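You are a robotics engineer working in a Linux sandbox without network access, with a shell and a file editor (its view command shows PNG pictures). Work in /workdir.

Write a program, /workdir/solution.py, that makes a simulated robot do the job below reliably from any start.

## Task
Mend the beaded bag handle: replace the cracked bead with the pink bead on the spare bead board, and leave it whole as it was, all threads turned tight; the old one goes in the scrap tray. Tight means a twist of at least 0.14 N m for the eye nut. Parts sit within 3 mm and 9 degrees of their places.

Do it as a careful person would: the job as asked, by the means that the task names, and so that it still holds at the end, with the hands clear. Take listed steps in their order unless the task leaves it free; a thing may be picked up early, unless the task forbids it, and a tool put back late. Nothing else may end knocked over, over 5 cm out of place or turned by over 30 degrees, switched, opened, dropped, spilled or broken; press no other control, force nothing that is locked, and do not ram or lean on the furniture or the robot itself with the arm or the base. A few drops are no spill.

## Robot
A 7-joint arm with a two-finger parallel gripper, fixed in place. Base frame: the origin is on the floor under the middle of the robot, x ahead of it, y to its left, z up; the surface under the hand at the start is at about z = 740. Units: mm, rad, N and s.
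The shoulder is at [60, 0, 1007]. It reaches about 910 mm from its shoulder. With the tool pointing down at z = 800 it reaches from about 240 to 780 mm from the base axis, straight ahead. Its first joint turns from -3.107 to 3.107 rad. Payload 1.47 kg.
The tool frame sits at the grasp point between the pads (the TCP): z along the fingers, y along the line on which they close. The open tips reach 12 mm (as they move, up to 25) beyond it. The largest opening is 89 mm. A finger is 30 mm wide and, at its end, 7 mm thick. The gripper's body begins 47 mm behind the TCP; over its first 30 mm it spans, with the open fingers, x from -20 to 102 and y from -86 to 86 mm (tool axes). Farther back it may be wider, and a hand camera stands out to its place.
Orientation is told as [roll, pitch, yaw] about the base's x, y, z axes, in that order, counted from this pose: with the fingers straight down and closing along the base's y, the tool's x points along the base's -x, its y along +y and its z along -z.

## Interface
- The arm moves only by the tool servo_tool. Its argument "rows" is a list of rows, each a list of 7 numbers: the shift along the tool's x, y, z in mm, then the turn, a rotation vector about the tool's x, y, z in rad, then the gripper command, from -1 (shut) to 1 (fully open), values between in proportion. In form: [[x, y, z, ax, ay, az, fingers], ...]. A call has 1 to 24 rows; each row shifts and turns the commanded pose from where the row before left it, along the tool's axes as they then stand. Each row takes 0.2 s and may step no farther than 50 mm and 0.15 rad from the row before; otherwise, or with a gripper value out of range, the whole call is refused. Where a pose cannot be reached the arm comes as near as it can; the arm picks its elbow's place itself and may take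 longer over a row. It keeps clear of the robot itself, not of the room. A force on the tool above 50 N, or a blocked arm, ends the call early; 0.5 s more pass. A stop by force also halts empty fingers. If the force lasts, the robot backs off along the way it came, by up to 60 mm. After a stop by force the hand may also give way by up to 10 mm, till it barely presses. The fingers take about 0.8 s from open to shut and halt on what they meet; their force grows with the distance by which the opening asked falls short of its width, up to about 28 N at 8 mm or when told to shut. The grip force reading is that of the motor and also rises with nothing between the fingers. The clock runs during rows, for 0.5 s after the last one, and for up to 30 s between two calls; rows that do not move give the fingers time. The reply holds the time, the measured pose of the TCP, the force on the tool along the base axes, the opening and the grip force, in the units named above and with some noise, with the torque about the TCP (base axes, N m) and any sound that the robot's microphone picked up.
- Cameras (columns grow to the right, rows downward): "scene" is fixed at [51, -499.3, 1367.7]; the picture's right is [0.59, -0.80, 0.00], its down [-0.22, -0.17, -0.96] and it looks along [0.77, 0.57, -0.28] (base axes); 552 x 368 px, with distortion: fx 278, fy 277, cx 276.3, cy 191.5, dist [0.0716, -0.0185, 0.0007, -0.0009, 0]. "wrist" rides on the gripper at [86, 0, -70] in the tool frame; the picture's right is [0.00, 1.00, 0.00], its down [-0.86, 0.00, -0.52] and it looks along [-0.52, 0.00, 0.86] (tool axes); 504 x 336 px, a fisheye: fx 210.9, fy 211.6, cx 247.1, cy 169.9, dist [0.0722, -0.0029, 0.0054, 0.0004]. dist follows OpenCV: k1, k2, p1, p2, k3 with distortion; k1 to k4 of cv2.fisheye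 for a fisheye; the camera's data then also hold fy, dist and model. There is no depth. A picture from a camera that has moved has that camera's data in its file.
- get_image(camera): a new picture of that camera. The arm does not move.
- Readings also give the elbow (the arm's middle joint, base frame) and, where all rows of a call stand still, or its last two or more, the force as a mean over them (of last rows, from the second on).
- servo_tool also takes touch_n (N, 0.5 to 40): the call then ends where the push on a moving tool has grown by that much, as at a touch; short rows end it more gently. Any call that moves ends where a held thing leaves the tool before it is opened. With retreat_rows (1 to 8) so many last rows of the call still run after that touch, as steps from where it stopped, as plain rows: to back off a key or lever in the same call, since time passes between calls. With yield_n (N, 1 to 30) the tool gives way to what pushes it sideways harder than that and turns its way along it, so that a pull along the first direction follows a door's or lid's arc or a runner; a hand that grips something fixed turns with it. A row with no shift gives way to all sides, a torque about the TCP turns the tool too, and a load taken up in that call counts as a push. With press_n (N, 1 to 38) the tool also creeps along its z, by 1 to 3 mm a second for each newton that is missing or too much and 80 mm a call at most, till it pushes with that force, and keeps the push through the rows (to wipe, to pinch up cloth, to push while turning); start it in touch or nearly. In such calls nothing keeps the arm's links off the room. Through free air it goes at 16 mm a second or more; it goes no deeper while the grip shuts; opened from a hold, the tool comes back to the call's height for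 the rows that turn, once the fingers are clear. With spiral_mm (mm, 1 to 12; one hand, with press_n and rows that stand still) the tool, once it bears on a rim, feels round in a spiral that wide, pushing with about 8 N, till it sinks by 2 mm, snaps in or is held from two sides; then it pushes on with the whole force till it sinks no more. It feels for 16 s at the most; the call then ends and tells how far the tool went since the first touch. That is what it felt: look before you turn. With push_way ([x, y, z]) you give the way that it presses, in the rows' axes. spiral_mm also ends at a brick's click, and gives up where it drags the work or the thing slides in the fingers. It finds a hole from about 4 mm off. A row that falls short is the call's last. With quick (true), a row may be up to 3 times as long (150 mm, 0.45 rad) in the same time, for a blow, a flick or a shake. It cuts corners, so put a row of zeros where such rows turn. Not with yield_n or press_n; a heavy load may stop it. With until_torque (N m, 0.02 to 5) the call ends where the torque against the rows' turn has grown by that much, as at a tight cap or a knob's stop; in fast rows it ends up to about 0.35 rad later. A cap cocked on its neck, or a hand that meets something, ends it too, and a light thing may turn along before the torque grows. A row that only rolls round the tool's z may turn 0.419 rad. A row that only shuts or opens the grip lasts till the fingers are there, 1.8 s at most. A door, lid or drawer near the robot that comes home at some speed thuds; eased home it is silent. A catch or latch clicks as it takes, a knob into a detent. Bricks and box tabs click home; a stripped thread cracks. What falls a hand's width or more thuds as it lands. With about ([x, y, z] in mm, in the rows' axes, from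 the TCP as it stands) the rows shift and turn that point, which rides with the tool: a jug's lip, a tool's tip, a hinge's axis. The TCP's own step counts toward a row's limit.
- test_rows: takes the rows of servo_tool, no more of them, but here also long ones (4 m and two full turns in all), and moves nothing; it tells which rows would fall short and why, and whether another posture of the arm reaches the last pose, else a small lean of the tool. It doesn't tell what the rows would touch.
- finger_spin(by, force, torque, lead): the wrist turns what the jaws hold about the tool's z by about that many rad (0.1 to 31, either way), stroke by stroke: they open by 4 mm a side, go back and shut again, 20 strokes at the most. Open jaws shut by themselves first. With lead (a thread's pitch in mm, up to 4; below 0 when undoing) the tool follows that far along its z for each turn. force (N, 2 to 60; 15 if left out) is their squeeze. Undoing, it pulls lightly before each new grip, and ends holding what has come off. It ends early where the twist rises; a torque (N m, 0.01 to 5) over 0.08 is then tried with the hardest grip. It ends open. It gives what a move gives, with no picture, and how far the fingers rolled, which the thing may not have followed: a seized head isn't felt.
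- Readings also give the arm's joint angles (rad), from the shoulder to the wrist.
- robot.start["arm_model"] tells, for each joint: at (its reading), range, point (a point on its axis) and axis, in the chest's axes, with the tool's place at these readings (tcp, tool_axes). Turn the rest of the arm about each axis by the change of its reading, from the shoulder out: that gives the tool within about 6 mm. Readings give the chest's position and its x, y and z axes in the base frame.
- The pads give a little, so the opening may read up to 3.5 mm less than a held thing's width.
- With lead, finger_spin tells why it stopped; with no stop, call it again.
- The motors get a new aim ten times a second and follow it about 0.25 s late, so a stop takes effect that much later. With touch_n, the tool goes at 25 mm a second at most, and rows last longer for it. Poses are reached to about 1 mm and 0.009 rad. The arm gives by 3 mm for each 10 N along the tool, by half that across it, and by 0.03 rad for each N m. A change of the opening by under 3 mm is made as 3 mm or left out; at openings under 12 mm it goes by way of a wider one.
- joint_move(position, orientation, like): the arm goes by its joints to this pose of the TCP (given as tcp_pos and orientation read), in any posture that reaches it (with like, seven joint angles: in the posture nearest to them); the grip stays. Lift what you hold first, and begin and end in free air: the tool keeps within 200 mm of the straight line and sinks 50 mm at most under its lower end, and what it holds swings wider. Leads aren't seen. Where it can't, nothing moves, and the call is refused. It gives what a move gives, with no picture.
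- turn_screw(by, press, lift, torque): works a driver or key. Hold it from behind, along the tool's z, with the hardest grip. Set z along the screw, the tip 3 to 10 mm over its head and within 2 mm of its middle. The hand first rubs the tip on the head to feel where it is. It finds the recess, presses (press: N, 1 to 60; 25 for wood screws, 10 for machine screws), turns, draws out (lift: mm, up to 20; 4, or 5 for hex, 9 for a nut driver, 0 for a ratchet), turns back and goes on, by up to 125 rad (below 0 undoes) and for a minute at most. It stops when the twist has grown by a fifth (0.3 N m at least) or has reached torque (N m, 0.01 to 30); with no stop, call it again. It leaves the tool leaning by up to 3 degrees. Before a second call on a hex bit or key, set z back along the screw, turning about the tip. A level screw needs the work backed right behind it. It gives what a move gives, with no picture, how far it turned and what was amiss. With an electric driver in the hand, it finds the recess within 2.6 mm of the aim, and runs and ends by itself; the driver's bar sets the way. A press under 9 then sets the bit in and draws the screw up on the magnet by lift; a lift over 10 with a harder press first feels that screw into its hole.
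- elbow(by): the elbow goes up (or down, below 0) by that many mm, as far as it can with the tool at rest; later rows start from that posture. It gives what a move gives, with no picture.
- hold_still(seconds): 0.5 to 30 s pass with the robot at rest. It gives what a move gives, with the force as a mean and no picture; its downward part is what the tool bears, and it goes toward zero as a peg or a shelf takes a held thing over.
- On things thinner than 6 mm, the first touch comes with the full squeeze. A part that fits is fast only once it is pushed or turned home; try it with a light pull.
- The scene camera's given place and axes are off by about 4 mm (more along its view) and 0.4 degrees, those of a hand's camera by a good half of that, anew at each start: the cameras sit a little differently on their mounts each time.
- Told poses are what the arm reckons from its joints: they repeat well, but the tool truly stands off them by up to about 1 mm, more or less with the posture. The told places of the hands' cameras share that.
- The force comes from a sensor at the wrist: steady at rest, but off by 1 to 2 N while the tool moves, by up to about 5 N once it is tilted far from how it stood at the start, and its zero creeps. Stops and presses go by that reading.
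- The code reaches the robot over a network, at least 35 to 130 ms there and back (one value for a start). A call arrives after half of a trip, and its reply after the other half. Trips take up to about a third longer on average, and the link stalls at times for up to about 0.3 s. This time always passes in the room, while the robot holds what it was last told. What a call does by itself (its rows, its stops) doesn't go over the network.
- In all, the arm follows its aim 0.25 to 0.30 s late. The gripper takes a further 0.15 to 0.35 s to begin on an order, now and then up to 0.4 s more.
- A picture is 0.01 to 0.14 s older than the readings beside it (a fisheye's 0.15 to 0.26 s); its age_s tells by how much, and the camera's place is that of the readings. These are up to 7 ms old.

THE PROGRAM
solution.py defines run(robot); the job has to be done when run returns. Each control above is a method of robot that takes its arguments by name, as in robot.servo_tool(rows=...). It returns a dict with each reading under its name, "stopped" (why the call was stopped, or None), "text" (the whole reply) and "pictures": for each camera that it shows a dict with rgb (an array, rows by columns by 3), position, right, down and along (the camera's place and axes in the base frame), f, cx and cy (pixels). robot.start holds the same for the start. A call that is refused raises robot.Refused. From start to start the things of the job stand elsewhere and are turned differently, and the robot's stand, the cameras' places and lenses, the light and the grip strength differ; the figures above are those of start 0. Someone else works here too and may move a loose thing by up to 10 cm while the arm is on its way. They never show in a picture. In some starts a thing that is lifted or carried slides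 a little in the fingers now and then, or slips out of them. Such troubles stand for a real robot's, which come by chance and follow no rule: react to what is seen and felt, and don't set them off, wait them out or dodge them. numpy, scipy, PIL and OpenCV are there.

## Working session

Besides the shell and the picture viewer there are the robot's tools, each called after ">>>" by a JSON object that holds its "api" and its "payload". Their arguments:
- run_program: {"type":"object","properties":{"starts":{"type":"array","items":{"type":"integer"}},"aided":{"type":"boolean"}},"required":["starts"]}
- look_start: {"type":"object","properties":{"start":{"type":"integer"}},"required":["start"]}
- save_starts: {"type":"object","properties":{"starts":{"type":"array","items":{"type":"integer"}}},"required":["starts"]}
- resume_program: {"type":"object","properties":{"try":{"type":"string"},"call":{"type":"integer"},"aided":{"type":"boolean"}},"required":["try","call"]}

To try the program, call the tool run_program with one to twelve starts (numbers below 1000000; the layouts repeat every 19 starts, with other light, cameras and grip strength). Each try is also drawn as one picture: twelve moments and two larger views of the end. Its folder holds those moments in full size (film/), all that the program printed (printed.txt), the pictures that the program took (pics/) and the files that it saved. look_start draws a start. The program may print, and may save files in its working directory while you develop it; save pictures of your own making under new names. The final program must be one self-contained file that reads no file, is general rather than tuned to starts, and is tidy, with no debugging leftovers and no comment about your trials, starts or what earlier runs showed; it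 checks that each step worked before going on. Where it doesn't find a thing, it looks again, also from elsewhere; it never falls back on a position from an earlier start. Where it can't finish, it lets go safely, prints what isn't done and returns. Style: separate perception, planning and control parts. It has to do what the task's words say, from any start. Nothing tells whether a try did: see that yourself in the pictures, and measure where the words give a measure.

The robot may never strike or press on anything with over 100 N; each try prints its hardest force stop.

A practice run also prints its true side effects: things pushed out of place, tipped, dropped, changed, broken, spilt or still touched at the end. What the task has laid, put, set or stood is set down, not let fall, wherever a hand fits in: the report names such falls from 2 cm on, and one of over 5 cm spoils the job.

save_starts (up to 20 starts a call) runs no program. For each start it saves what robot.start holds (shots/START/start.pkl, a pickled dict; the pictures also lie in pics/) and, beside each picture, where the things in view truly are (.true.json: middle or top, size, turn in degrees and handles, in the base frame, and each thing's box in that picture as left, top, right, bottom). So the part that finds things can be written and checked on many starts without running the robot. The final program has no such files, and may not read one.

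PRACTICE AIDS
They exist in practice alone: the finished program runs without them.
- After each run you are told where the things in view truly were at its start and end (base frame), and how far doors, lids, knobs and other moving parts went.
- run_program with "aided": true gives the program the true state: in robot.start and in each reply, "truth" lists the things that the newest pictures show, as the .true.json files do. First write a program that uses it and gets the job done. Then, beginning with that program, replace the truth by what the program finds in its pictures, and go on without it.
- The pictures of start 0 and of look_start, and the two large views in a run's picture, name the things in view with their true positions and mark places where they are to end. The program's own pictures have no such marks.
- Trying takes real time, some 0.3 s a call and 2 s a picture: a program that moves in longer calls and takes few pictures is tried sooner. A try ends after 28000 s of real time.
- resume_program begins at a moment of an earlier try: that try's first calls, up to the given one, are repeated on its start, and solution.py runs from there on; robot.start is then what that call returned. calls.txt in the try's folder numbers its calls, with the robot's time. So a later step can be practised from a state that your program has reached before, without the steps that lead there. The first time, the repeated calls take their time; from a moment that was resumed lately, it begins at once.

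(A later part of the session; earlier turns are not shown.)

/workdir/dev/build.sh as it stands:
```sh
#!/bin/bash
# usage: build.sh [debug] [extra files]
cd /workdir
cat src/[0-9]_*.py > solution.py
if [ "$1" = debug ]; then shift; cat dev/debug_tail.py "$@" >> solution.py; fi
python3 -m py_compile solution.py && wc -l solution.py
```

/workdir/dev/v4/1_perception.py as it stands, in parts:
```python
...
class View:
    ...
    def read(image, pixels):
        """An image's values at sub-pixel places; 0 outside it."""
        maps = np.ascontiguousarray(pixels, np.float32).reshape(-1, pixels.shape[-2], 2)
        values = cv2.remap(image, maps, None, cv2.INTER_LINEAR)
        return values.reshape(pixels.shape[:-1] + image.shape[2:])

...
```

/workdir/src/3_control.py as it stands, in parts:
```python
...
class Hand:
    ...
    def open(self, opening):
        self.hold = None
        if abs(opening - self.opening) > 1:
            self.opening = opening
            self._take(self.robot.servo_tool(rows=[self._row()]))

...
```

>>> {"api": "run_program", "payload": {"starts": [366,374,375,376,377,378,379,380], "aided": true}}

```text
start 366: the program ran to its end; ended at 1593 s after 968 calls; force stops 0; side effects: none; picture: runs/038_start366/film.png
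truly, at the start (base frame, mm): teal bead middle [550.0, 150.0, 789.0], turned -90.0 degrees; pink bead middle [516.0, 204.0, 752.0], turned 27.0 degrees; cream bead middle [550.0, 150.0, 848.0], turned -90.0 degrees; pink bead middle [550.0, 150.0, 885.0], turned -90.0 degrees; teal bead middle [550.0, 150.0, 907.0], turned -90.0 degrees; eye nut middle [550.0, 150.0, 935.0], turned -90.0 degrees; cracked bead middle [550.0, 150.0, 811.0], turned -90.0 degrees; scrap tray top [659.0, 35.0, 744.0], turned -106.0 degrees; bead tray middle [590.0, 390.0, 746.0], turned -90.0 degrees
truly, at the end (base frame, mm): teal bead middle [550.0, 150.0, 789.0], turned -89.0 degrees; pink bead middle [516.0, 204.0, 752.0], turned 27.0 degrees; cream bead middle [604.0, 364.0, 760.0], turned -167.0 degrees; spacer bead middle [548.0, 417.0, 748.0], turned 32.0 degrees; pink bead middle [632.0, 322.0, 756.0], turned -77.0 degrees; teal bead middle [547.0, 363.0, 754.0], turned -86.0 degrees; eye nut middle [546.0, 317.0, 762.0], turned 176.0 degrees; cracked bead middle [550.0, 150.0, 811.0], turned -89.0 degrees; scrap tray top [659.0, 35.0, 744.0], turned -106.0 degrees; bead tray middle [590.0, 390.0, 746.0], turned -90.0 degrees; handle rod middle [550.0, 150.0, 839.0], turned -89.0 degrees; leaflet middle [882.0, 175.0, 873.0], turned -85.0 degrees; scrap tray middle [659.0, 35.0, 752.0], turned -106.0 degrees; red bead middle [560.0, -20.0, 764.0], turned -90.0 degrees
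good 9 bad 0

start 374: the program ran to its end; ended at 1667 s after 1044 calls; force stops 0; side effects: none; picture: runs/038_start374/film.png
truly, at the start (base frame, mm): pink bead middle [612.0, 195.0, 752.0], turned -44.0 degrees; cream bead middle [600.0, 300.0, 848.0], turned -90.0 degrees; pink bead middle [600.0, 300.0, 885.0], turned -90.0 degrees; teal bead middle [600.0, 300.0, 907.0], turned -90.0 degrees; eye nut middle [600.0, 300.0, 935.0], turned -90.0 degrees; cracked bead middle [600.0, 300.0, 811.0], turned -90.0 degrees; scrap tray top [508.0, 266.0, 744.0], turned -75.0 degrees
truly, at the end (base frame, mm): teal bead middle [600.0, 300.0, 789.0], turned -89.0 degrees; pink bead middle [655.0, 472.0, 756.0], turned 121.0 degrees; cream bead middle [771.0, 799.0, 755.0], turned -148.0 degrees; pink bead middle [656.0, 598.0, 757.0], turned 124.0 degrees; teal bead middle [601.0, 475.0, 754.0], turned -79.0 degrees; eye nut middle [518.0, 161.0, 758.0], turned 152.0 degrees; cracked bead middle [600.0, 300.0, 811.0], turned -89.0 degrees; scrap tray top [508.0, 266.0, 744.0], turned -75.0 degrees; bead tray middle [643.0, 542.0, 746.0], turned -91.0 degrees; handle rod middle [600.0, 300.0, 839.0], turned -89.0 degrees; scrap tray middle [508.0, 266.0, 752.0], turned -75.0 degrees; leaflet middle [916.0, 365.0, 873.0], turned -86.0 degrees; red bead middle [610.0, 130.0, 764.0], turned -90.0 degrees; spare bead board middle [610.0, 70.0, 751.0], turned -90.0 degrees
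good 8 bad 1

start 375: the program ran to its end; ended at 1731 s after 1085 calls; force stops 0; side effects: handle bead3 on the floor; picture: runs/038_start375/film.png
truly, at the start (base frame, mm): pink bead middle [403.0, -504.0, 752.0], turned 151.0 degrees; cream bead middle [566.0, -424.0, 848.0], turned -135.0 degrees; pink bead middle [566.0, -424.0, 885.0], turned -135.0 degrees; teal bead middle [566.0, -424.0, 907.0], turned -135.0 degrees; eye nut middle [566.0, -424.0, 935.0], turned -135.0 degrees; cracked bead middle [566.0, -424.0, 811.0], turned -135.0 degrees; scrap tray top [508.0, -637.0, 744.0], turned 61.0 degrees
truly, at the end (base frame, mm): teal bead middle [566.0, -424.0, 789.0], turned -135.0 degrees; pink bead middle [403.0, -504.0, 752.0], turned 151.0 degrees; spacer bead middle [726.0, -343.0, 748.0], turned -105.0 degrees; spacer bead middle [687.0, -304.0, 748.0], turned 74.0 degrees; pink bead middle [803.0, -265.0, 756.0], turned 40.0 degrees; teal bead middle [1036.0, -277.0, 750.0], turned 15.0 degrees; eye nut middle [486.0, -363.0, 758.0], turned 97.0 degrees; cracked bead middle [566.0, -424.0, 811.0], turned -135.0 degrees; scrap tray top [508.0, -637.0, 744.0], turned 61.0 degrees; bead tray middle [764.0, -283.0, 746.0], turned -135.0 degrees; handle rod middle [565.0, -424.0, 839.0], turned -135.0 degrees; leaflet middle [862.0, -568.0, 873.0], turned -143.0 degrees; red bead middle [452.0, -552.0, 764.0], turned -135.0 degrees; scrap tray middle [508.0, -637.0, 752.0], turned 61.0 degrees; spare bead board middle [410.0, -594.0, 751.0], turned -135.0 degrees
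good 7 bad 2

start 376: the program ran to its end; ended at 1503 s after 879 calls; force stops 0; side effects: none; picture: runs/038_start376/film.png
truly, at the start (base frame, mm): teal bead middle [600.0, 150.0, 789.0], turned -90.0 degrees; pink bead middle [518.0, 31.0, 752.0], turned -11.0 degrees; cream bead middle [600.0, 150.0, 848.0], turned -90.0 degrees; pink bead middle [600.0, 150.0, 885.0], turned -90.0 degrees; teal bead middle [600.0, 150.0, 907.0], turned -90.0 degrees; eye nut middle [600.0, 150.0, 935.0], turned -90.0 degrees; cracked bead middle [600.0, 150.0, 811.0], turned -90.0 degrees; scrap tray top [704.0, -81.0, 744.0], turned -71.0 degrees; blue bead middle [610.0, -140.0, 762.0], turned -90.0 degrees; red bead middle [610.0, -20.0, 764.0], turned -90.0 degrees; spare bead board middle [610.0, -80.0, 751.0], turned -90.0 degrees
truly, at the end (base frame, mm): teal bead middle [600.0, 150.0, 789.0], turned -89.0 degrees; pink bead middle [518.0, 31.0, 752.0], turned -11.0 degrees; spacer bead middle [683.0, 418.0, 748.0], turned -72.0 degrees; cream bead middle [598.0, 418.0, 760.0], turned 17.0 degrees; spacer bead middle [654.0, 377.0, 748.0], turned -74.0 degrees; pink bead middle [655.0, 322.0, 756.0], turned 117.0 degrees; teal bead middle [599.0, 364.0, 754.0], turned -72.0 degrees; eye nut middle [599.0, 308.0, 762.0], turned -18.0 degrees; cracked bead middle [600.0, 150.0, 811.0], turned -89.0 degrees; scrap tray top [704.0, -81.0, 744.0], turned -71.0 degrees; bead tray middle [640.0, 390.0, 746.0], turned -90.0 degrees; handle rod middle [600.0, 150.0, 839.0], turned -89.0 degrees; leaflet middle [926.0, 158.0, 873.0], turned -87.0 degrees; red bead middle [610.0, -20.0, 764.0], turned -90.0 degrees
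good 9 bad 0

start 377: the program ran to its end; ended at 1874 s after 1153 calls; force stops 0; side effects: none; picture: runs/038_start377/film.png
truly, at the start (base frame, mm): teal bead middle [600.0, 200.0, 789.0], turned -90.0 degrees; pink bead middle [590.0, 104.0, 753.0], turned -57.0 degrees; cream bead middle [600.0, 200.0, 848.0], turned -90.0 degrees; pink bead middle [600.0, 200.0, 885.0], turned -90.0 degrees; teal bead middle [600.0, 200.0, 907.0], turned -90.0 degrees; eye nut middle [600.0, 200.0, 935.0], turned -90.0 degrees; cracked bead middle [600.0, 200.0, 811.0], turned -90.0 degrees; scrap tray top [720.0, -30.0, 744.0], turned -90.0 degrees
truly, at the end (base frame, mm): teal bead middle [600.0, 200.0, 789.0], turned -90.0 degrees; pink bead middle [589.0, 104.0, 753.0], turned -59.0 degrees; spacer bead middle [683.0, 474.0, 748.0], turned -81.0 degrees; cream bead middle [598.0, 465.0, 760.0], turned -43.0 degrees; spacer bead middle [656.0, 434.0, 748.0], turned -98.0 degrees; pink bead middle [668.0, 370.0, 756.0], turned 11.0 degrees; teal bead middle [598.0, 411.0, 754.0], turned -130.0 degrees; eye nut middle [597.0, 356.0, 762.0], turned -15.0 degrees; cracked bead middle [600.0, 200.0, 811.0], turned -90.0 degrees; scrap tray top [720.0, -30.0, 744.0], turned -90.0 degrees; bead tray middle [640.0, 440.0, 746.0], turned -90.0 degrees; handle rod middle [600.0, 200.0, 839.0], turned -90.0 degrees; leaflet middle [868.0, 359.0, 873.0], turned -97.0 degrees; red bead middle [518.0, 105.0, 764.0], turned -51.0 degrees; spare bead board middle [555.0, 58.0, 751.0], turned -51.0 degrees; blue bead middle [593.0, 11.0, 762.0], turned -51.0 degrees
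good 9 bad 0

start 378: the program ran to its end; ended at 1416 s after 888 calls; force stops 0; side effects: none; picture: runs/038_start378/film.png
truly, at the start (base frame, mm): teal bead middle [550.0, 150.0, 789.0], turned -90.0 degrees; pink bead middle [474.0, 88.0, 752.0], turned -34.0 degrees; cream bead middle [550.0, 150.0, 848.0], turned -90.0 degrees; pink bead middle [550.0, 150.0, 885.0], turned -90.0 degrees; teal bead middle [550.0, 150.0, 907.0], turned -90.0 degrees; eye nut middle [550.0, 150.0, 935.0], turned -90.0 degrees; cracked bead middle [550.0, 150.0, 811.0], turned -90.0 degrees; scrap tray top [649.0, 52.0, 744.0], turned -81.0 degrees
truly, at the end (base frame, mm): teal bead middle [550.0, 150.0, 789.0], turned -89.0 degrees; pink bead middle [474.0, 88.0, 752.0], turned -34.0 degrees; spacer bead middle [601.0, 368.0, 748.0], turned -119.0 degrees; cream bead middle [548.0, 416.0, 760.0], turned 43.0 degrees; spacer bead middle [631.0, 403.0, 748.0], turned 164.0 degrees; pink bead middle [644.0, 335.0, 756.0], turned -158.0 degrees; teal bead middle [548.0, 362.0, 754.0], turned 160.0 degrees; eye nut middle [547.0, 307.0, 762.0], turned 164.0 degrees; cracked bead middle [550.0, 150.0, 811.0], turned -89.0 degrees; scrap tray top [649.0, 52.0, 744.0], turned -81.0 degrees; bead tray middle [590.0, 390.0, 746.0], turned -90.0 degrees; handle rod middle [550.0, 150.0, 839.0], turned -90.0 degrees; scrap tray middle [649.0, 52.0, 752.0], turned -81.0 degrees; leaflet middle [857.0, 179.0, 873.0], turned -78.0 degrees; red bead middle [560.0, -20.0, 764.0], turned -90.0 degrees
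good 9 bad 0

start 379: the program ran to its end; ended at 1696 s after 1044 calls; force stops 0; side effects: none; picture: runs/038_start379/film.png
truly, at the start (base frame, mm): teal bead middle [550.0, 250.0, 789.0], turned -90.0 degrees; pink bead middle [651.0, 183.0, 752.0], turned -77.0 degrees; cream bead middle [550.0, 250.0, 848.0], turned -90.0 degrees; pink bead middle [550.0, 250.0, 885.0], turned -90.0 degrees; teal bead middle [550.0, 250.0, 907.0], turned -90.0 degrees; eye nut middle [550.0, 250.0, 935.0], turned -90.0 degrees; cracked bead middle [550.0, 250.0, 811.0], turned -90.0 degrees; scrap tray top [455.0, 95.0, 744.0], turned 86.0 degrees; scrap tray middle [455.0, 95.0, 752.0], turned 86.0 degrees; red bead middle [560.0, 80.0, 764.0], turned -90.0 degrees; spare bead board middle [560.0, 20.0, 751.0], turned -90.0 degrees; blue bead middle [560.0, -40.0, 762.0], turned -90.0 degrees
truly, at the end (base frame, mm): teal bead middle [550.0, 250.0, 789.0], turned -88.0 degrees; pink bead middle [651.0, 183.0, 752.0], turned -77.0 degrees; spacer bead middle [552.0, 561.0, 748.0], turned 62.0 degrees; cream bead middle [550.0, 465.0, 760.0], turned 156.0 degrees; spacer bead middle [607.0, 477.0, 748.0], turned -90.0 degrees; pink bead middle [625.0, 441.0, 756.0], turned -116.0 degrees; teal bead middle [593.0, 533.0, 754.0], turned -141.0 degrees; eye nut middle [551.0, 411.0, 762.0], turned 171.0 degrees; cracked bead middle [550.0, 251.0, 811.0], turned -88.0 degrees; scrap tray top [455.0, 95.0, 744.0], turned 86.0 degrees; bead tray middle [590.0, 490.0, 746.0], turned -90.0 degrees; handle rod middle [550.0, 250.0, 839.0], turned -89.0 degrees; leaflet middle [866.0, 303.0, 873.0], turned -105.0 degrees; scrap tray middle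 [455.0, 95.0, 752.0], turned 86.0 degrees; red bead middle [560.0, 80.0, 764.0], turned -90.0 degrees
good 9 bad 0

start 380: the program ran to its end; ended at 2380 s after 1388 calls; force stops 0; side effects: none; picture: runs/038_start380/film.png
truly, at the start (base frame, mm): pink bead middle [742.0, 227.0, 752.0], turned 34.0 degrees; cream bead middle [650.0, 250.0, 848.0], turned -90.0 degrees; pink bead middle [650.0, 250.0, 885.0], turned -90.0 degrees; teal bead middle [650.0, 250.0, 907.0], turned -90.0 degrees; eye nut middle [650.0, 250.0, 935.0], turned -90.0 degrees; cracked bead middle [650.0, 250.0, 811.0], turned -90.0 degrees; scrap tray top [758.0, 93.0, 744.0], turned -176.0 degrees
truly, at the end (base frame, mm): teal bead middle [650.0, 250.0, 789.0], turned -88.0 degrees; pink bead middle [742.0, 227.0, 752.0], turned 34.0 degrees; spacer bead middle [647.0, 533.0, 748.0], turned -72.0 degrees; cream bead middle [1071.0, 623.0, 756.0], turned 33.0 degrees; spacer bead middle [648.0, 478.0, 748.0], turned -78.0 degrees; pink bead middle [704.0, 423.0, 756.0], turned 146.0 degrees; teal bead middle [647.0, 423.0, 754.0], turned 145.0 degrees; eye nut middle [549.0, 213.0, 758.0], turned -25.0 degrees; cracked bead middle [650.0, 250.0, 811.0], turned -88.0 degrees; scrap tray top [758.0, 93.0, 744.0], turned -176.0 degrees; bead tray middle [691.0, 491.0, 746.0], turned -90.0 degrees; handle rod middle [650.0, 251.0, 839.0], turned -90.0 degrees; leaflet middle [967.0, 307.0, 873.0], turned -92.0 degrees; red bead middle [660.0, 80.0, 764.0], turned -90.0 degrees; scrap tray middle [758.0, 93.0, 752.0], turned -176.0 degrees; spare bead board middle [660.0, 20.0, 751.0], turned -90.0 degrees
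good 8 bad 1
```

```bash
cd /workdir; for r in runs/038_*; do echo == $r $(grep -c "setback" $r/log.txt) setbacks, $(grep -c "fingers missed" $r/log.txt) missed; grep -A2 -E "FAILED" $r/log.txt | grep -v LOOK| cut -c1-160; done; python3 - <<'E'
import glob,re,numpy as np
rows=[]
for r in sorted(glob.glob('/workdir/runs/03[568]_*/log.txt')):
    L=open(r).read().split('\n'); drop=None
    for i,l in enumerate(L):
        m=re.match(r'DROP (\d) (.*) near \[(.*)\]',l)
        if m: drop=(m[2],np.array(m[3].split(),float))
        m=re.match(r'CYCLE (\d) (.*?) (ok|FAILED)',l)
        if m and drop: rows.append((drop[0],drop[1][2],m[3]=='ok',r.split('/')[-2],drop[1])); drop=None
for n in sorted({r[0] for r in rows}): print(n,sum(r[2] for r in rows if r[0]==n),'/',sum(r[0]==n for r in rows))
for r in rows:
    if not r[2]: print(r[0],r[3],r[4])
print('high',sum(r[1]>960 for r in rows),'low',sum(r[1]<=960 for r in rows))
E
```

```text
== runs/038_start366 9 setbacks, 0 missed
== runs/038_start374 10 setbacks, 0 missed
CYCLE 0 cream bead FAILED GiveUp('the cream bead was not found') 
   true place [{'name': 'cream bead', 'centre': [771.0, 799.0, 755.0], 'size': [32.0, 30.0, 32.0], 'yaw': -148.0, 'tilt': 90, 'foot_top_z': [740.0, 770.0]}]
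== runs/038_start375 9 setbacks, 0 missed
CYCLE 5 cream bead FAILED GiveUp('the cream bead was not found') 
   true place [{'name': 'cream bead', 'centre': [2286.0, 925.0, 16.0], 'size': [32.0, 30.0, 32.0], 'yaw': 138.0, 'tilt': 0, 'foot_top_z': [0.0, 32.0]}]
--
CYCLE 6 teal bead FAILED GiveUp('the teal bead was not found') 
   true place [{'name': 'teal bead', 'centre': [1036.0, -277.0, 750.0], 'size': [22.0, 21.0, 20.0], 'yaw': 15.0, 'tilt': 90, 'foot_top_z': [740.0, 761.0]}]
== runs/038_start376 10 setbacks, 0 missed
== runs/038_start377 11 setbacks, 0 missed
== runs/038_start378 10 setbacks, 2 missed
== runs/038_start379 10 setbacks, 0 missed
== runs/038_start380 15 setbacks, 0 missed
CYCLE 0 cream bead FAILED GiveUp('the cream bead was not found') 
   true place [{'name': 'cream bead', 'centre': [1071.0, 623.0, 756.0], 'size': [32.0, 30.0, 32.0], 'yaw': 33.0, 'tilt': 180, 'foot_top_z': [740.0, 772.0]}]
cream bead 65 / 72
eye nut 36 / 36
pink bead 23 / 23
spacer bead 52 / 53
teal bead 12 / 13
cream bead 035_start362 [594.2 202.5 988.9]
spacer bead 036_start366 [604.4 330.4 989. ]
cream bead 036_start368 [699.2 475.4 989.6]
cream bead 036_start371 [704.  179.6 988.7]
cream bead 036_start372 [621.1 332.8 988.3]
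cream bead 038_start374 [638.8 458.8 988.7]
cream bead 038_start375 [ 592.  -406.6  988.6]
teal bead 038_start375 [ 639.6 -368.8  988.6]
cream bead 038_start380 [689.6 418.3 988.7]
high 161 low 36
```

```bash
cd /workdir && dev/build.sh && cp solution.py dev/solution_039.py && wc -l solution.py && diff dev/solution_037.py solution.py; python3 -c "import ast;ast.parse(open('solution.py').read())" && grep -n "truth\|debug\|open(" solution.py | head
```

```text
1880 solution.py
1880 solution.py
999a1000
>         """The first grip that the hand can come down to, and in which the fingers have room to shut."""
1001c1002,1003
<                      if self._is_clear(grip.pose, grip.opening, obstacles, margin, stretch)), None)
---
>                      if self._is_clear(grip.pose, grip.opening, obstacles, margin, stretch)
>                      and clearance(grip.pose, grip.width, obstacles) > 1), None)
1225:    def open(self, opening):
1233:        self.open(0.0)
1285:        self.hand.open(opening)
1501:                hand.open(max(hand.opening, 2 * CREAM.radius + GRIP_ROOM) if hand.opening < 1 else hand.opening)
1527:        hand.open(0.0)
1560:            hand.open(grip.opening)
1617:        hand.open(grip.opening)
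1656:        hand.open(0.0)
1686:        hand.open(opening)
1761:        hand.open(hold.grip.opening)
```

>>> {"api": "run_program", "payload": {"starts": [412,413,414,415,416,417,418,419,420,421,422,423]}}

```text
start 412: the program ran to its end; ended at 779 s after 452 calls; force stops 0; side effects: none; picture: runs/039_start412/film.png
truly, at the start (base frame, mm): teal bead middle [600.0, 300.0, 789.0], turned -90.0 degrees; pink bead middle [612.0, 195.0, 752.0], turned -44.0 degrees; cream bead middle [600.0, 300.0, 848.0], turned -90.0 degrees; pink bead middle [600.0, 300.0, 885.0], turned -90.0 degrees; teal bead middle [600.0, 300.0, 907.0], turned -90.0 degrees; eye nut middle [600.0, 300.0, 935.0], turned -90.0 degrees; cracked bead middle [600.0, 300.0, 811.0], turned -90.0 degrees; scrap tray top [508.0, 266.0, 744.0], turned -75.0 degrees; scrap tray middle [508.0, 266.0, 752.0], turned -75.0 degrees; red bead middle [610.0, 130.0, 764.0], turned -90.0 degrees; spare bead board middle [610.0, 70.0, 751.0], turned -90.0 degrees
truly, at the end (base frame, mm): teal bead middle [600.0, 300.0, 789.0], turned -91.0 degrees; pink bead middle [600.0, 300.0, 811.0], turned -37.0 degrees; cream bead middle [600.0, 301.0, 848.0], turned -91.0 degrees; pink bead middle [600.0, 300.0, 885.0], turned -91.0 degrees; teal bead middle [600.0, 300.0, 907.0], turned -92.0 degrees; eye nut middle [600.0, 300.0, 935.0], turned -93.0 degrees; cracked bead middle [510.0, 266.0, 756.0], turned -89.0 degrees; scrap tray top [508.0, 266.0, 744.0], turned -75.0 degrees; scrap tray middle [508.0, 266.0, 752.0], turned -75.0 degrees; red bead middle [610.0, 130.0, 764.0], turned -90.0 degrees; spare bead board middle [610.0, 70.0, 751.0], turned -90.0 degrees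; blue bead middle [610.0, 10.0, 762.0], turned -90.0 degrees
the eye nut is tight at 0.22 N m
the handle is mended

start 413: the program ran to its end; ended at 784 s after 450 calls; force stops 0; side effects: none; picture: runs/039_start413/film.png
truly, at the start (base frame, mm): teal bead middle [566.0, -424.0, 789.0], turned -135.0 degrees; pink bead middle [403.0, -504.0, 752.0], turned 151.0 degrees; cream bead middle [566.0, -424.0, 848.0], turned -135.0 degrees; pink bead middle [566.0, -424.0, 885.0], turned -135.0 degrees; teal bead middle [566.0, -424.0, 907.0], turned -135.0 degrees; eye nut middle [566.0, -424.0, 935.0], turned -135.0 degrees; cracked bead middle [566.0, -424.0, 811.0], turned -135.0 degrees; scrap tray top [508.0, -637.0, 744.0], turned 61.0 degrees
truly, at the end (base frame, mm): teal bead middle [565.0, -425.0, 789.0], turned -136.0 degrees; pink bead middle [566.0, -424.0, 811.0], turned 165.0 degrees; cream bead middle [566.0, -424.0, 848.0], turned -148.0 degrees; spacer bead middle [565.0, -425.0, 868.0], turned -136.0 degrees; pink bead middle [565.0, -424.0, 885.0], turned -136.0 degrees; teal bead middle [565.0, -424.0, 907.0], turned -148.0 degrees; eye nut middle [565.0, -424.0, 935.0], turned -134.0 degrees; cracked bead middle [509.0, -638.0, 756.0], turned -58.0 degrees; scrap tray top [508.0, -637.0, 744.0], turned 61.0 degrees; red bead middle [452.0, -552.0, 764.0], turned -135.0 degrees
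the eye nut is tight at 0.21 N m
the handle is mended

start 414: the program ran to its end; ended at 838 s after 489 calls; force stops 0; side effects: none; picture: runs/039_start414/film.png
truly, at the start (base frame, mm): teal bead middle [600.0, 150.0, 789.0], turned -90.0 degrees; pink bead middle [518.0, 31.0, 752.0], turned -11.0 degrees; cream bead middle [600.0, 150.0, 848.0], turned -90.0 degrees; pink bead middle [600.0, 150.0, 885.0], turned -90.0 degrees; teal bead middle [600.0, 150.0, 907.0], turned -90.0 degrees; eye nut middle [600.0, 150.0, 935.0], turned -90.0 degrees; cracked bead middle [600.0, 150.0, 811.0], turned -90.0 degrees; scrap tray top [704.0, -81.0, 744.0], turned -71.0 degrees; blue bead middle [610.0, -140.0, 762.0], turned -90.0 degrees
truly, at the end (base frame, mm): teal bead middle [600.0, 150.0, 789.0], turned -91.0 degrees; pink bead middle [601.0, 150.0, 811.0], turned -1.0 degrees; cream bead middle [600.0, 150.0, 848.0], turned -90.0 degrees; pink bead middle [600.0, 150.0, 885.0], turned -103.0 degrees; teal bead middle [600.0, 150.0, 907.0], turned -102.0 degrees; eye nut middle [600.0, 150.0, 935.0], turned -91.0 degrees; cracked bead middle [704.0, -83.0, 756.0], turned -29.0 degrees; scrap tray top [704.0, -81.0, 744.0], turned -71.0 degrees; red bead middle [610.0, -20.0, 764.0], turned -90.0 degrees; spare bead board middle [610.0, -80.0, 751.0], turned -90.0 degrees; blue bead middle [610.0, -140.0, 762.0], turned -90.0 degrees
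setback: the spacer bead slipped out of the fingers
the eye nut is tight at 0.21 N m
the handle is mended

start 415: the program ran to its end; ended at 819 s after 486 calls; force stops 0; side effects: none; picture: runs/039_start415/film.png
truly, at the start (base frame, mm): teal bead middle [600.0, 200.0, 789.0], turned -90.0 degrees; pink bead middle [590.0, 104.0, 753.0], turned -57.0 degrees; cream bead middle [600.0, 200.0, 848.0], turned -90.0 degrees; pink bead middle [600.0, 200.0, 885.0], turned -90.0 degrees; teal bead middle [600.0, 200.0, 907.0], turned -90.0 degrees; eye nut middle [600.0, 200.0, 935.0], turned -90.0 degrees; cracked bead middle [600.0, 200.0, 811.0], turned -90.0 degrees; scrap tray top [720.0, -30.0, 744.0], turned -90.0 degrees
truly, at the end (base frame, mm): teal bead middle [600.0, 200.0, 789.0], turned -92.0 degrees; pink bead middle [600.0, 200.0, 811.0], turned -142.0 degrees; cream bead middle [600.0, 200.0, 848.0], turned -91.0 degrees; pink bead middle [600.0, 200.0, 885.0], turned -97.0 degrees; teal bead middle [600.0, 200.0, 907.0], turned -92.0 degrees; eye nut middle [600.0, 200.0, 935.0], turned -91.0 degrees; cracked bead middle [722.0, -30.0, 756.0], turned -110.0 degrees; scrap tray top [720.0, -30.0, 744.0], turned -90.0 degrees; red bead middle [518.0, 105.0, 764.0], turned -51.0 degrees; spare bead board middle [555.0, 58.0, 751.0], turned -51.0 degrees; blue bead middle [593.0, 11.0, 762.0], turned -51.0 degrees
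the eye nut is tight at 0.21 N m
the handle is mended

start 416: the program ran to its end; ended at 777 s after 450 calls; force stops 0; side effects: none; picture: runs/039_start416/film.png
truly, at the start (base frame, mm): teal bead middle [550.0, 150.0, 789.0], turned -90.0 degrees; pink bead middle [474.0, 88.0, 752.0], turned -34.0 degrees; cream bead middle [550.0, 150.0, 848.0], turned -90.0 degrees; pink bead middle [550.0, 150.0, 885.0], turned -90.0 degrees; teal bead middle [550.0, 150.0, 907.0], turned -90.0 degrees; eye nut middle [550.0, 150.0, 935.0], turned -90.0 degrees; cracked bead middle [550.0, 150.0, 811.0], turned -90.0 degrees; scrap tray top [649.0, 52.0, 744.0], turned -81.0 degrees; blue bead middle [560.0, -140.0, 762.0], turned -90.0 degrees; spare bead board middle [560.0, -80.0, 751.0], turned -90.0 degrees; red bead middle [560.0, -20.0, 764.0], turned -90.0 degrees
truly, at the end (base frame, mm): teal bead middle [550.0, 150.0, 789.0], turned -90.0 degrees; pink bead middle [550.0, 150.0, 811.0], turned -31.0 degrees; cream bead middle [550.0, 151.0, 848.0], turned -90.0 degrees; pink bead middle [550.0, 150.0, 885.0], turned -102.0 degrees; teal bead middle [550.0, 150.0, 907.0], turned -91.0 degrees; eye nut middle [550.0, 150.0, 935.0], turned -90.0 degrees; cracked bead middle [651.0, 53.0, 756.0], turned -7.0 degrees; scrap tray top [649.0, 52.0, 744.0], turned -81.0 degrees; red bead middle [560.0, -20.0, 764.0], turned -90.0 degrees; scrap tray middle [649.0, 52.0, 752.0], turned -81.0 degrees; spare bead board middle [560.0, -80.0, 751.0], turned -90.0 degrees; blue bead middle [560.0, -140.0, 762.0], turned -90.0 degrees; bead tray middle [590.0, 390.0, 746.0], turned -90.0 degrees
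the eye nut is tight at 0.21 N m
the handle is mended

start 417: the program ran to its end; ended at 793 s after 460 calls; force stops 0; side effects: none; picture: runs/039_start417/film.png
truly, at the start (base frame, mm): teal bead middle [550.0, 250.0, 789.0], turned -90.0 degrees; pink bead middle [651.0, 183.0, 752.0], turned -77.0 degrees; cream bead middle [550.0, 250.0, 848.0], turned -90.0 degrees; pink bead middle [550.0, 250.0, 885.0], turned -90.0 degrees; teal bead middle [550.0, 250.0, 907.0], turned -90.0 degrees; eye nut middle [550.0, 250.0, 935.0], turned -90.0 degrees; cracked bead middle [550.0, 250.0, 811.0], turned -90.0 degrees; scrap tray top [455.0, 95.0, 744.0], turned 86.0 degrees
truly, at the end (base frame, mm): teal bead middle [550.0, 250.0, 789.0], turned -90.0 degrees; pink bead middle [550.0, 251.0, 811.0], turned -162.0 degrees; cream bead middle [550.0, 251.0, 848.0], turned -91.0 degrees; pink bead middle [550.0, 250.0, 885.0], turned -78.0 degrees; teal bead middle [550.0, 250.0, 907.0], turned -91.0 degrees; eye nut middle [550.0, 250.0, 935.0], turned -92.0 degrees; cracked bead middle [457.0, 95.0, 756.0], turned -90.0 degrees; scrap tray top [455.0, 95.0, 744.0], turned 86.0 degrees; scrap tray middle [455.0, 95.0, 752.0], turned 86.0 degrees; red bead middle [560.0, 80.0, 764.0], turned -90.0 degrees; spare bead board middle [560.0, 20.0, 751.0], turned -90.0 degrees; blue bead middle [560.0, -40.0, 762.0], turned -90.0 degrees
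the eye nut is tight at 0.21 N m
the handle is mended

start 418: the program ran to its end; ended at 862 s after 502 calls; force stops 0; side effects: none; picture: runs/039_start418/film.png
truly, at the start (base frame, mm): pink bead middle [742.0, 227.0, 752.0], turned 34.0 degrees; cream bead middle [650.0, 250.0, 848.0], turned -90.0 degrees; pink bead middle [650.0, 250.0, 885.0], turned -90.0 degrees; teal bead middle [650.0, 250.0, 907.0], turned -90.0 degrees; eye nut middle [650.0, 250.0, 935.0], turned -90.0 degrees; cracked bead middle [650.0, 250.0, 811.0], turned -90.0 degrees; scrap tray top [758.0, 93.0, 744.0], turned -176.0 degrees
truly, at the end (base frame, mm): teal bead middle [650.0, 250.0, 789.0], turned -91.0 degrees; pink bead middle [650.0, 251.0, 811.0], turned -66.0 degrees; cream bead middle [650.0, 251.0, 848.0], turned -91.0 degrees; spacer bead middle [650.0, 251.0, 868.0], turned -102.0 degrees; pink bead middle [650.0, 251.0, 885.0], turned -91.0 degrees; teal bead middle [650.0, 251.0, 907.0], turned -97.0 degrees; eye nut middle [650.0, 250.0, 935.0], turned 91.0 degrees; cracked bead middle [760.0, 93.0, 756.0], turned 14.0 degrees; scrap tray top [758.0, 93.0, 744.0], turned -176.0 degrees; red bead middle [660.0, 80.0, 764.0], turned -90.0 degrees; spare bead board middle [660.0, 20.0, 751.0], turned -90.0 degrees
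setback: the eye nut slipped out of the fingers
the eye nut is tight at 0.21 N m
the handle is mended

start 419: the program ran to its end; ended at 812 s after 456 calls; force stops 0; side effects: none; picture: runs/039_start419/film.png
truly, at the start (base frame, mm): teal bead middle [600.0, 200.0, 789.0], turned -90.0 degrees; pink bead middle [559.0, 129.0, 752.0], turned -136.0 degrees; cream bead middle [600.0, 200.0, 848.0], turned -90.0 degrees; pink bead middle [600.0, 200.0, 885.0], turned -90.0 degrees; teal bead middle [600.0, 200.0, 907.0], turned -90.0 degrees; eye nut middle [600.0, 200.0, 935.0], turned -90.0 degrees; cracked bead middle [600.0, 200.0, 811.0], turned -90.0 degrees; scrap tray top [708.0, 59.0, 744.0], turned 98.0 degrees
truly, at the end (base frame, mm): teal bead middle [600.0, 200.0, 789.0], turned -91.0 degrees; pink bead middle [600.0, 201.0, 811.0], turned 137.0 degrees; cream bead middle [600.0, 201.0, 848.0], turned -91.0 degrees; pink bead middle [600.0, 201.0, 885.0], turned -90.0 degrees; teal bead middle [600.0, 201.0, 907.0], turned -90.0 degrees; eye nut middle [600.0, 200.0, 935.0], turned -93.0 degrees; cracked bead middle [709.0, 60.0, 756.0], turned -92.0 degrees; scrap tray top [708.0, 59.0, 744.0], turned 98.0 degrees; red bead middle [610.0, 30.0, 764.0], turned -90.0 degrees; spare bead board middle [610.0, -30.0, 751.0], turned -90.0 degrees; blue bead middle [610.0, -90.0, 762.0], turned -90.0 degrees; scrap tray middle [708.0, 59.0, 752.0], turned 98.0 degrees
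the eye nut is tight at 0.23 N m
the handle is mended

start 420: the program ran to its end; ended at 862 s after 506 calls; force stops 0; side effects: none; picture: runs/039_start420/film.png
truly, at the start (base frame, mm): teal bead middle [650.0, 200.0, 789.0], turned -90.0 degrees; pink bead middle [616.0, 144.0, 752.0], turned -106.0 degrees; cream bead middle [650.0, 200.0, 848.0], turned -90.0 degrees; pink bead middle [650.0, 200.0, 885.0], turned -90.0 degrees; teal bead middle [650.0, 200.0, 907.0], turned -90.0 degrees; eye nut middle [650.0, 200.0, 935.0], turned -90.0 degrees; cracked bead middle [650.0, 200.0, 811.0], turned -90.0 degrees; scrap tray top [561.0, 7.0, 744.0], turned 13.0 degrees
truly, at the end (base frame, mm): teal bead middle [650.0, 200.0, 789.0], turned -91.0 degrees; pink bead middle [650.0, 200.0, 811.0], turned -174.0 degrees; cream bead middle [650.0, 200.0, 848.0], turned -100.0 degrees; spacer bead middle [650.0, 201.0, 868.0], turned -107.0 degrees; pink bead middle [650.0, 200.0, 885.0], turned -92.0 degrees; teal bead middle [650.0, 200.0, 907.0], turned -92.0 degrees; eye nut middle [650.0, 200.0, 935.0], turned 88.0 degrees; cracked bead middle [563.0, 7.0, 756.0], turned -133.0 degrees; scrap tray top [561.0, 7.0, 744.0], turned 13.0 degrees; scrap tray middle [561.0, 7.0, 752.0], turned 13.0 degrees; red bead middle [660.0, 30.0, 764.0], turned -90.0 degrees; spare bead board middle [660.0, -30.0, 751.0], turned -90.0 degrees
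setback: the eye nut slipped out of the fingers
the eye nut is tight at 0.22 N m
the handle is mended

start 421: the program ran to its end; ended at 827 s after 464 calls; force stops 0; side effects: none; picture: runs/039_start421/film.png
truly, at the start (base frame, mm): teal bead middle [600.0, 250.0, 789.0], turned -90.0 degrees; pink bead middle [676.0, 36.0, 752.0], turned 110.0 degrees; cream bead middle [600.0, 250.0, 848.0], turned -90.0 degrees; pink bead middle [600.0, 250.0, 885.0], turned -90.0 degrees; teal bead middle [600.0, 250.0, 907.0], turned -90.0 degrees; eye nut middle [600.0, 250.0, 935.0], turned -90.0 degrees; cracked bead middle [600.0, 250.0, 811.0], turned -90.0 degrees; scrap tray top [705.0, 142.0, 744.0], turned 104.0 degrees; red bead middle [610.0, 80.0, 764.0], turned -90.0 degrees
truly, at the end (base frame, mm): teal bead middle [600.0, 250.0, 789.0], turned -92.0 degrees; pink bead middle [600.0, 250.0, 811.0], turned 12.0 degrees; cream bead middle [600.0, 250.0, 848.0], turned -102.0 degrees; pink bead middle [600.0, 250.0, 885.0], turned -90.0 degrees; teal bead middle [600.0, 250.0, 907.0], turned -90.0 degrees; eye nut middle [600.0, 250.0, 935.0], turned -92.0 degrees; cracked bead middle [707.0, 142.0, 756.0], turned -11.0 degrees; scrap tray top [705.0, 142.0, 744.0], turned 104.0 degrees; red bead middle [610.0, 80.0, 764.0], turned -90.0 degrees; spare bead board middle [610.0, 20.0, 751.0], turned -90.0 degrees; blue bead middle [610.0, -40.0, 762.0], turned -90.0 degrees; scrap tray middle [705.0, 142.0, 752.0], turned 104.0 degrees
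setback: the cream bead slipped out of the fingers
the eye nut is tight at 0.23 N m
the handle is mended

start 422: the program ran to its end; ended at 776 s after 453 calls; force stops 0; side effects: none; picture: runs/039_start422/film.png
truly, at the start (base frame, mm): teal bead middle [600.0, 250.0, 789.0], turned -90.0 degrees; pink bead middle [547.0, 252.0, 752.0], turned -139.0 degrees; cream bead middle [600.0, 250.0, 848.0], turned -90.0 degrees; pink bead middle [600.0, 250.0, 885.0], turned -90.0 degrees; teal bead middle [600.0, 250.0, 907.0], turned -90.0 degrees; eye nut middle [600.0, 250.0, 935.0], turned -90.0 degrees; cracked bead middle [600.0, 250.0, 811.0], turned -90.0 degrees; scrap tray top [720.0, 20.0, 744.0], turned -90.0 degrees; red bead middle [610.0, 80.0, 764.0], turned -90.0 degrees; spare bead board middle [610.0, 20.0, 751.0], turned -90.0 degrees
truly, at the end (base frame, mm): teal bead middle [600.0, 250.0, 789.0], turned -91.0 degrees; pink bead middle [600.0, 250.0, 811.0], turned -154.0 degrees; cream bead middle [600.0, 251.0, 848.0], turned -92.0 degrees; pink bead middle [600.0, 251.0, 885.0], turned -91.0 degrees; teal bead middle [600.0, 251.0, 907.0], turned -92.0 degrees; eye nut middle [600.0, 250.0, 935.0], turned -93.0 degrees; cracked bead middle [721.0, 22.0, 756.0], turned -111.0 degrees; scrap tray top [720.0, 20.0, 744.0], turned -90.0 degrees; red bead middle [610.0, 80.0, 764.0], turned -90.0 degrees; spare bead board middle [610.0, 20.0, 751.0], turned -90.0 degrees; blue bead middle [610.0, -40.0, 762.0], turned -90.0 degrees
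the eye nut is tight at 0.22 N m
the handle is mended

start 423: the program ran to its end; ended at 960 s after 542 calls; force stops 0; side effects: none; picture: runs/039_start423/film.png
truly, at the start (base frame, mm): teal bead middle [550.0, 150.0, 789.0], turned -90.0 degrees; pink bead middle [516.0, 204.0, 752.0], turned 27.0 degrees; cream bead middle [550.0, 150.0, 848.0], turned -90.0 degrees; pink bead middle [550.0, 150.0, 885.0], turned -90.0 degrees; teal bead middle [550.0, 150.0, 907.0], turned -90.0 degrees; eye nut middle [550.0, 150.0, 935.0], turned -90.0 degrees; cracked bead middle [550.0, 150.0, 811.0], turned -90.0 degrees; scrap tray top [659.0, 35.0, 744.0], turned -106.0 degrees; blue bead middle [560.0, -140.0, 762.0], turned -90.0 degrees; red bead middle [560.0, -20.0, 764.0], turned -90.0 degrees; spare bead board middle [560.0, -80.0, 751.0], turned -90.0 degrees; scrap tray middle [659.0, 35.0, 752.0], turned -106.0 degrees
truly, at the end (base frame, mm): teal bead middle [550.0, 150.0, 789.0], turned -91.0 degrees; pink bead middle [550.0, 150.0, 811.0], turned 31.0 degrees; cream bead middle [550.0, 150.0, 848.0], turned -109.0 degrees; pink bead middle [550.0, 150.0, 885.0], turned -119.0 degrees; teal bead middle [550.0, 150.0, 907.0], turned -102.0 degrees; eye nut middle [550.0, 150.0, 935.0], turned 88.0 degrees; cracked bead middle [660.0, 35.0, 756.0], turned -10.0 degrees; scrap tray top [659.0, 35.0, 744.0], turned -106.0 degrees; red bead middle [560.0, -20.0, 764.0], turned -90.0 degrees; spare bead board middle [560.0, -80.0, 751.0], turned -90.0 degrees; scrap tray middle [659.0, 35.0, 752.0], turned -106.0 degrees; blue bead middle [560.0, -140.0, 762.0], turned -90.0 degrees; bead tray middle [590.0, 390.0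, 746.0], turned -90.0 degrees
setback: the eye nut slipped out of the fingers
setback: the fingers missed the eye nut
the eye nut is tight at 0.22 N m
the handle is mended
```

View /workdir/runs/039_start423/film.png

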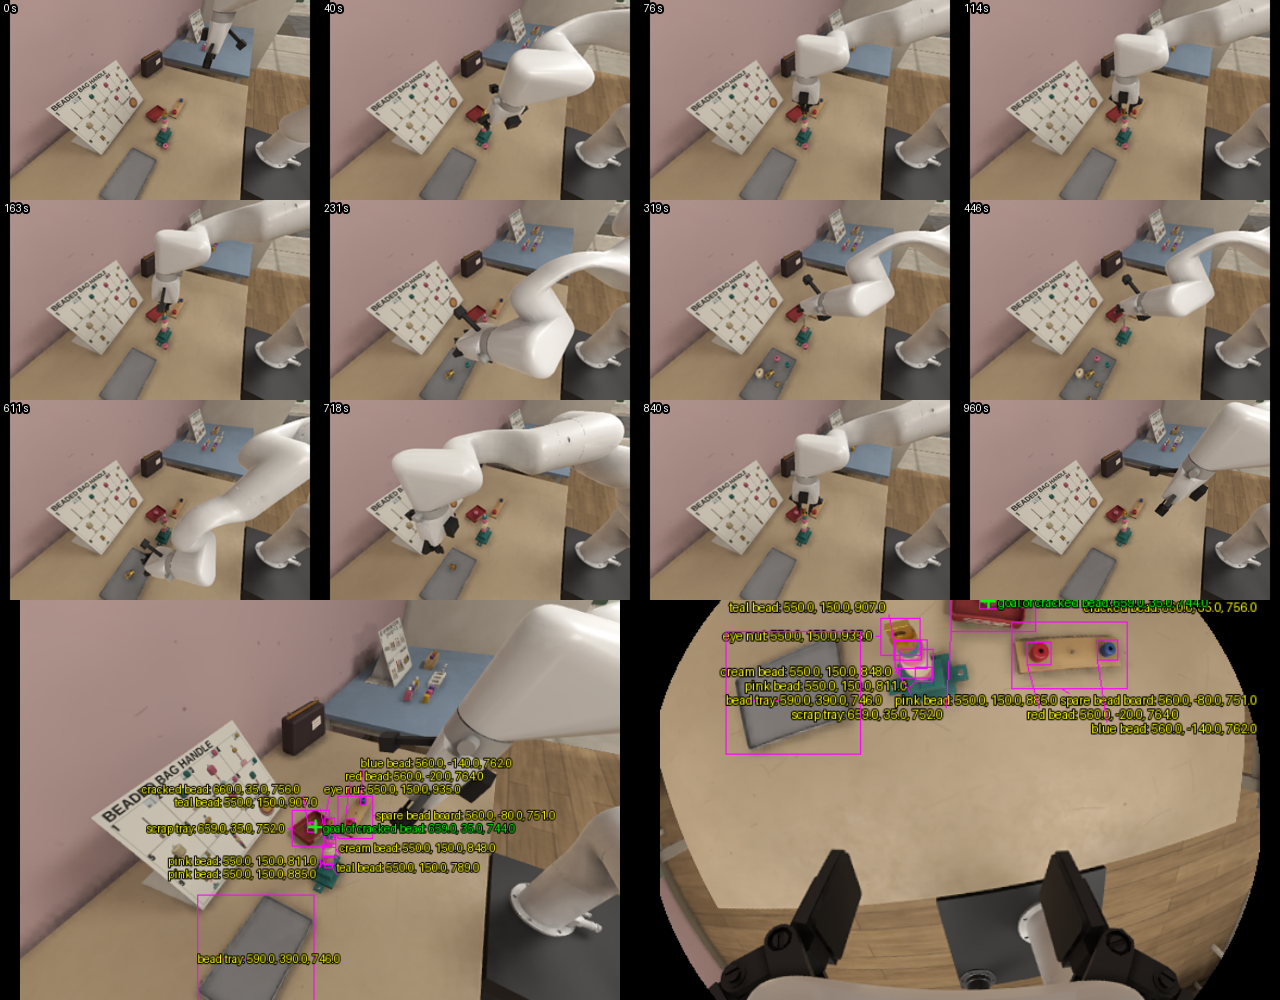

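```bash
cd /workdir && ls runs/039_start423 runs/039_start423/film; for s in 412 413 414 415 416 417 418 419 420 421 422 423; do echo "== $s"; cat runs/039_start$s/printed.txt; done
```

```text
runs/039_start423:
calls.txt
film
film.png
pics
printed.txt
solution.py

runs/039_start423/film:
00_0s.png
01_40s.png
02_76s.png
03_114s.png
04_163s.png
05_231s.png
06_319s.png
07_446s.png
08_611s.png
09_718s.png
10_840s.png
11_960s.png
== 412
the eye nut is tight at 0.22 N m
the handle is mended
== 413
the eye nut is tight at 0.21 N m
the handle is mended
== 414
setback: the spacer bead slipped out of the fingers
the eye nut is tight at 0.21 N m
the handle is mended
== 415
the eye nut is tight at 0.21 N m
the handle is mended
== 416
the eye nut is tight at 0.21 N m
the handle is mended
== 417
the eye nut is tight at 0.21 N m
the handle is mended
== 418
setback: the eye nut slipped out of the fingers
the eye nut is tight at 0.21 N m
the handle is mended
== 419
the eye nut is tight at 0.23 N m
the handle is mended
== 420
setback: the eye nut slipped out of the fingers
the eye nut is tight at 0.22 N m
the handle is mended
== 421
setback: the cream bead slipped out of the fingers
the eye nut is tight at 0.23 N m
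the handle is mended
== 422
the eye nut is tight at 0.22 N m
the handle is mended
== 423
setback: the eye nut slipped out of the fingers
setback: the fingers missed the eye nut
the eye nut is tight at 0.22 N m
the handle is mended
```

```bash
cd /workdir && cmp solution.py runs/039_start423/solution.py && echo same; grep -n -i -E "start [0-9]|trial|run [0-9]|debug|truth|TODO|pickle|imwrite|\bopen\(['\"]" solution.py; python3 -m pyflakes solution.py 2>/dev/null; for s in 414 418 420 421 423; do echo "== $s"; grep -n -i -E "thud|left the|slip|leaves" runs/039_start$s/calls.txt | cut -c1-220 | head; done; head -c 600 runs/039_start414/calls.txt; python3 - <<'E'
from PIL import Image
import glob
tiles=[]
for s in range(412,424):
    im=Image.open(f'runs/039_start{s}/film.png').convert('RGB')
    f=sorted(glob.glob(f'runs/039_start{s}/film/*'))[-1]
    tiles.append(Image.open(f).convert('RGB'))
w,h=tiles[0].size
print(w,h)
W=480;H=int(h*W/w)
M=Image.new('RGB',(W*4,H*3))
for i,t in enumerate(tiles): M.paste(t.resize((W,H)),((i%4)*W,(i//4)*H))
M.save('/tmp/ends039.png')
E
```

```text
same
548:        trial = replace(part, angle=angle)
549:        shift, match = fit_body(views, cues, part.kind, *part_frame(trial), reach)
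550:        results.append((replace(trial, xy=part.xy + shift), match))
607:def fit_any_stance(view, trial):
608:    results = [fit_lying([view], trial)]
609:    for stance in (UPRIGHT, INVERTED) if trial.kind is NUT else (UPRIGHT,):
610:        standing, match = fit_part([view], replace(trial, stance=stance), 9.0)
611:        if trial.kind is NUT and stance == UPRIGHT:
619:def recognise(view, trial):
620:    """The part near a trial place, standing or lying, as seen from above; None if it is not there."""
621:    best, match = fit_any_stance(view, trial)
622:    if trial.kind in (NUT, SPACER):    # both are brass, and the spacer's small outline fits either quite well
623:        _, rival = fit_any_stance(view, replace(best, kind=SPACER if trial.kind is NUT else NUT))
624:        if match - rival < (-0.6 if trial.kind is NUT else 0.6):
626:    if trial.kind is CREAM:            # faint on the table, but paler than what is around it on every side
628:    return best if match > 1.1 and colour_share(view, best) > (0.7 if trial.kind is CREAM else 0.5) else None
1030:    def close_look(self, part, trial, opening):
1032:        obstacles, foot = self.bench.obstacles(without=part), at(trial.xy, trial.floor)
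1410:            trial = replace(part, xy=xy, floor=self.bench.floor_at(xy))
1411:            pose = self.planner.close_look(part, trial, opening)
1416:            for trial.xy in self._unclaimed(view, part, xy, 35.0)[:1] + [xy]:
1417:                seen = recognise(view, replace(trial, floor=self.bench.floor_at(trial.xy)))
== 414
== 418
== 420
== 421
== 423
1 4.4 s joint_move
2 5.5 s hold_still
3 5.6 s get_image
4 7.2 s servo_tool
5 8.1 s servo_tool
6 9.2 s hold_still
7 9.2 s get_image
8 12.3 s servo_tool
9 14.5 s servo_tool
10 15.6 s hold_still
11 15.7 s get_image
12 21.1 s servo_tool
13 22.4 s servo_tool
14 23.2 s servo_tool
15 25.0 s servo_tool
16 28.1 s servo_tool
17 29.0 s servo_tool
18 29.8 s servo_tool
19 31.6 s servo_tool
20 37.0 s servo_tool
21 38.3 s servo_tool
22 40.0 s elbow
23 41.7 s servo_tool
24 42.8 s hold_still
25 42.9 s get_image
26 44.4 s servo_tool
27 45.5 s hold_still
28 45.5 s get_image
29 49.4 s servo_tool
30 51.0 s servo_t640 400
```

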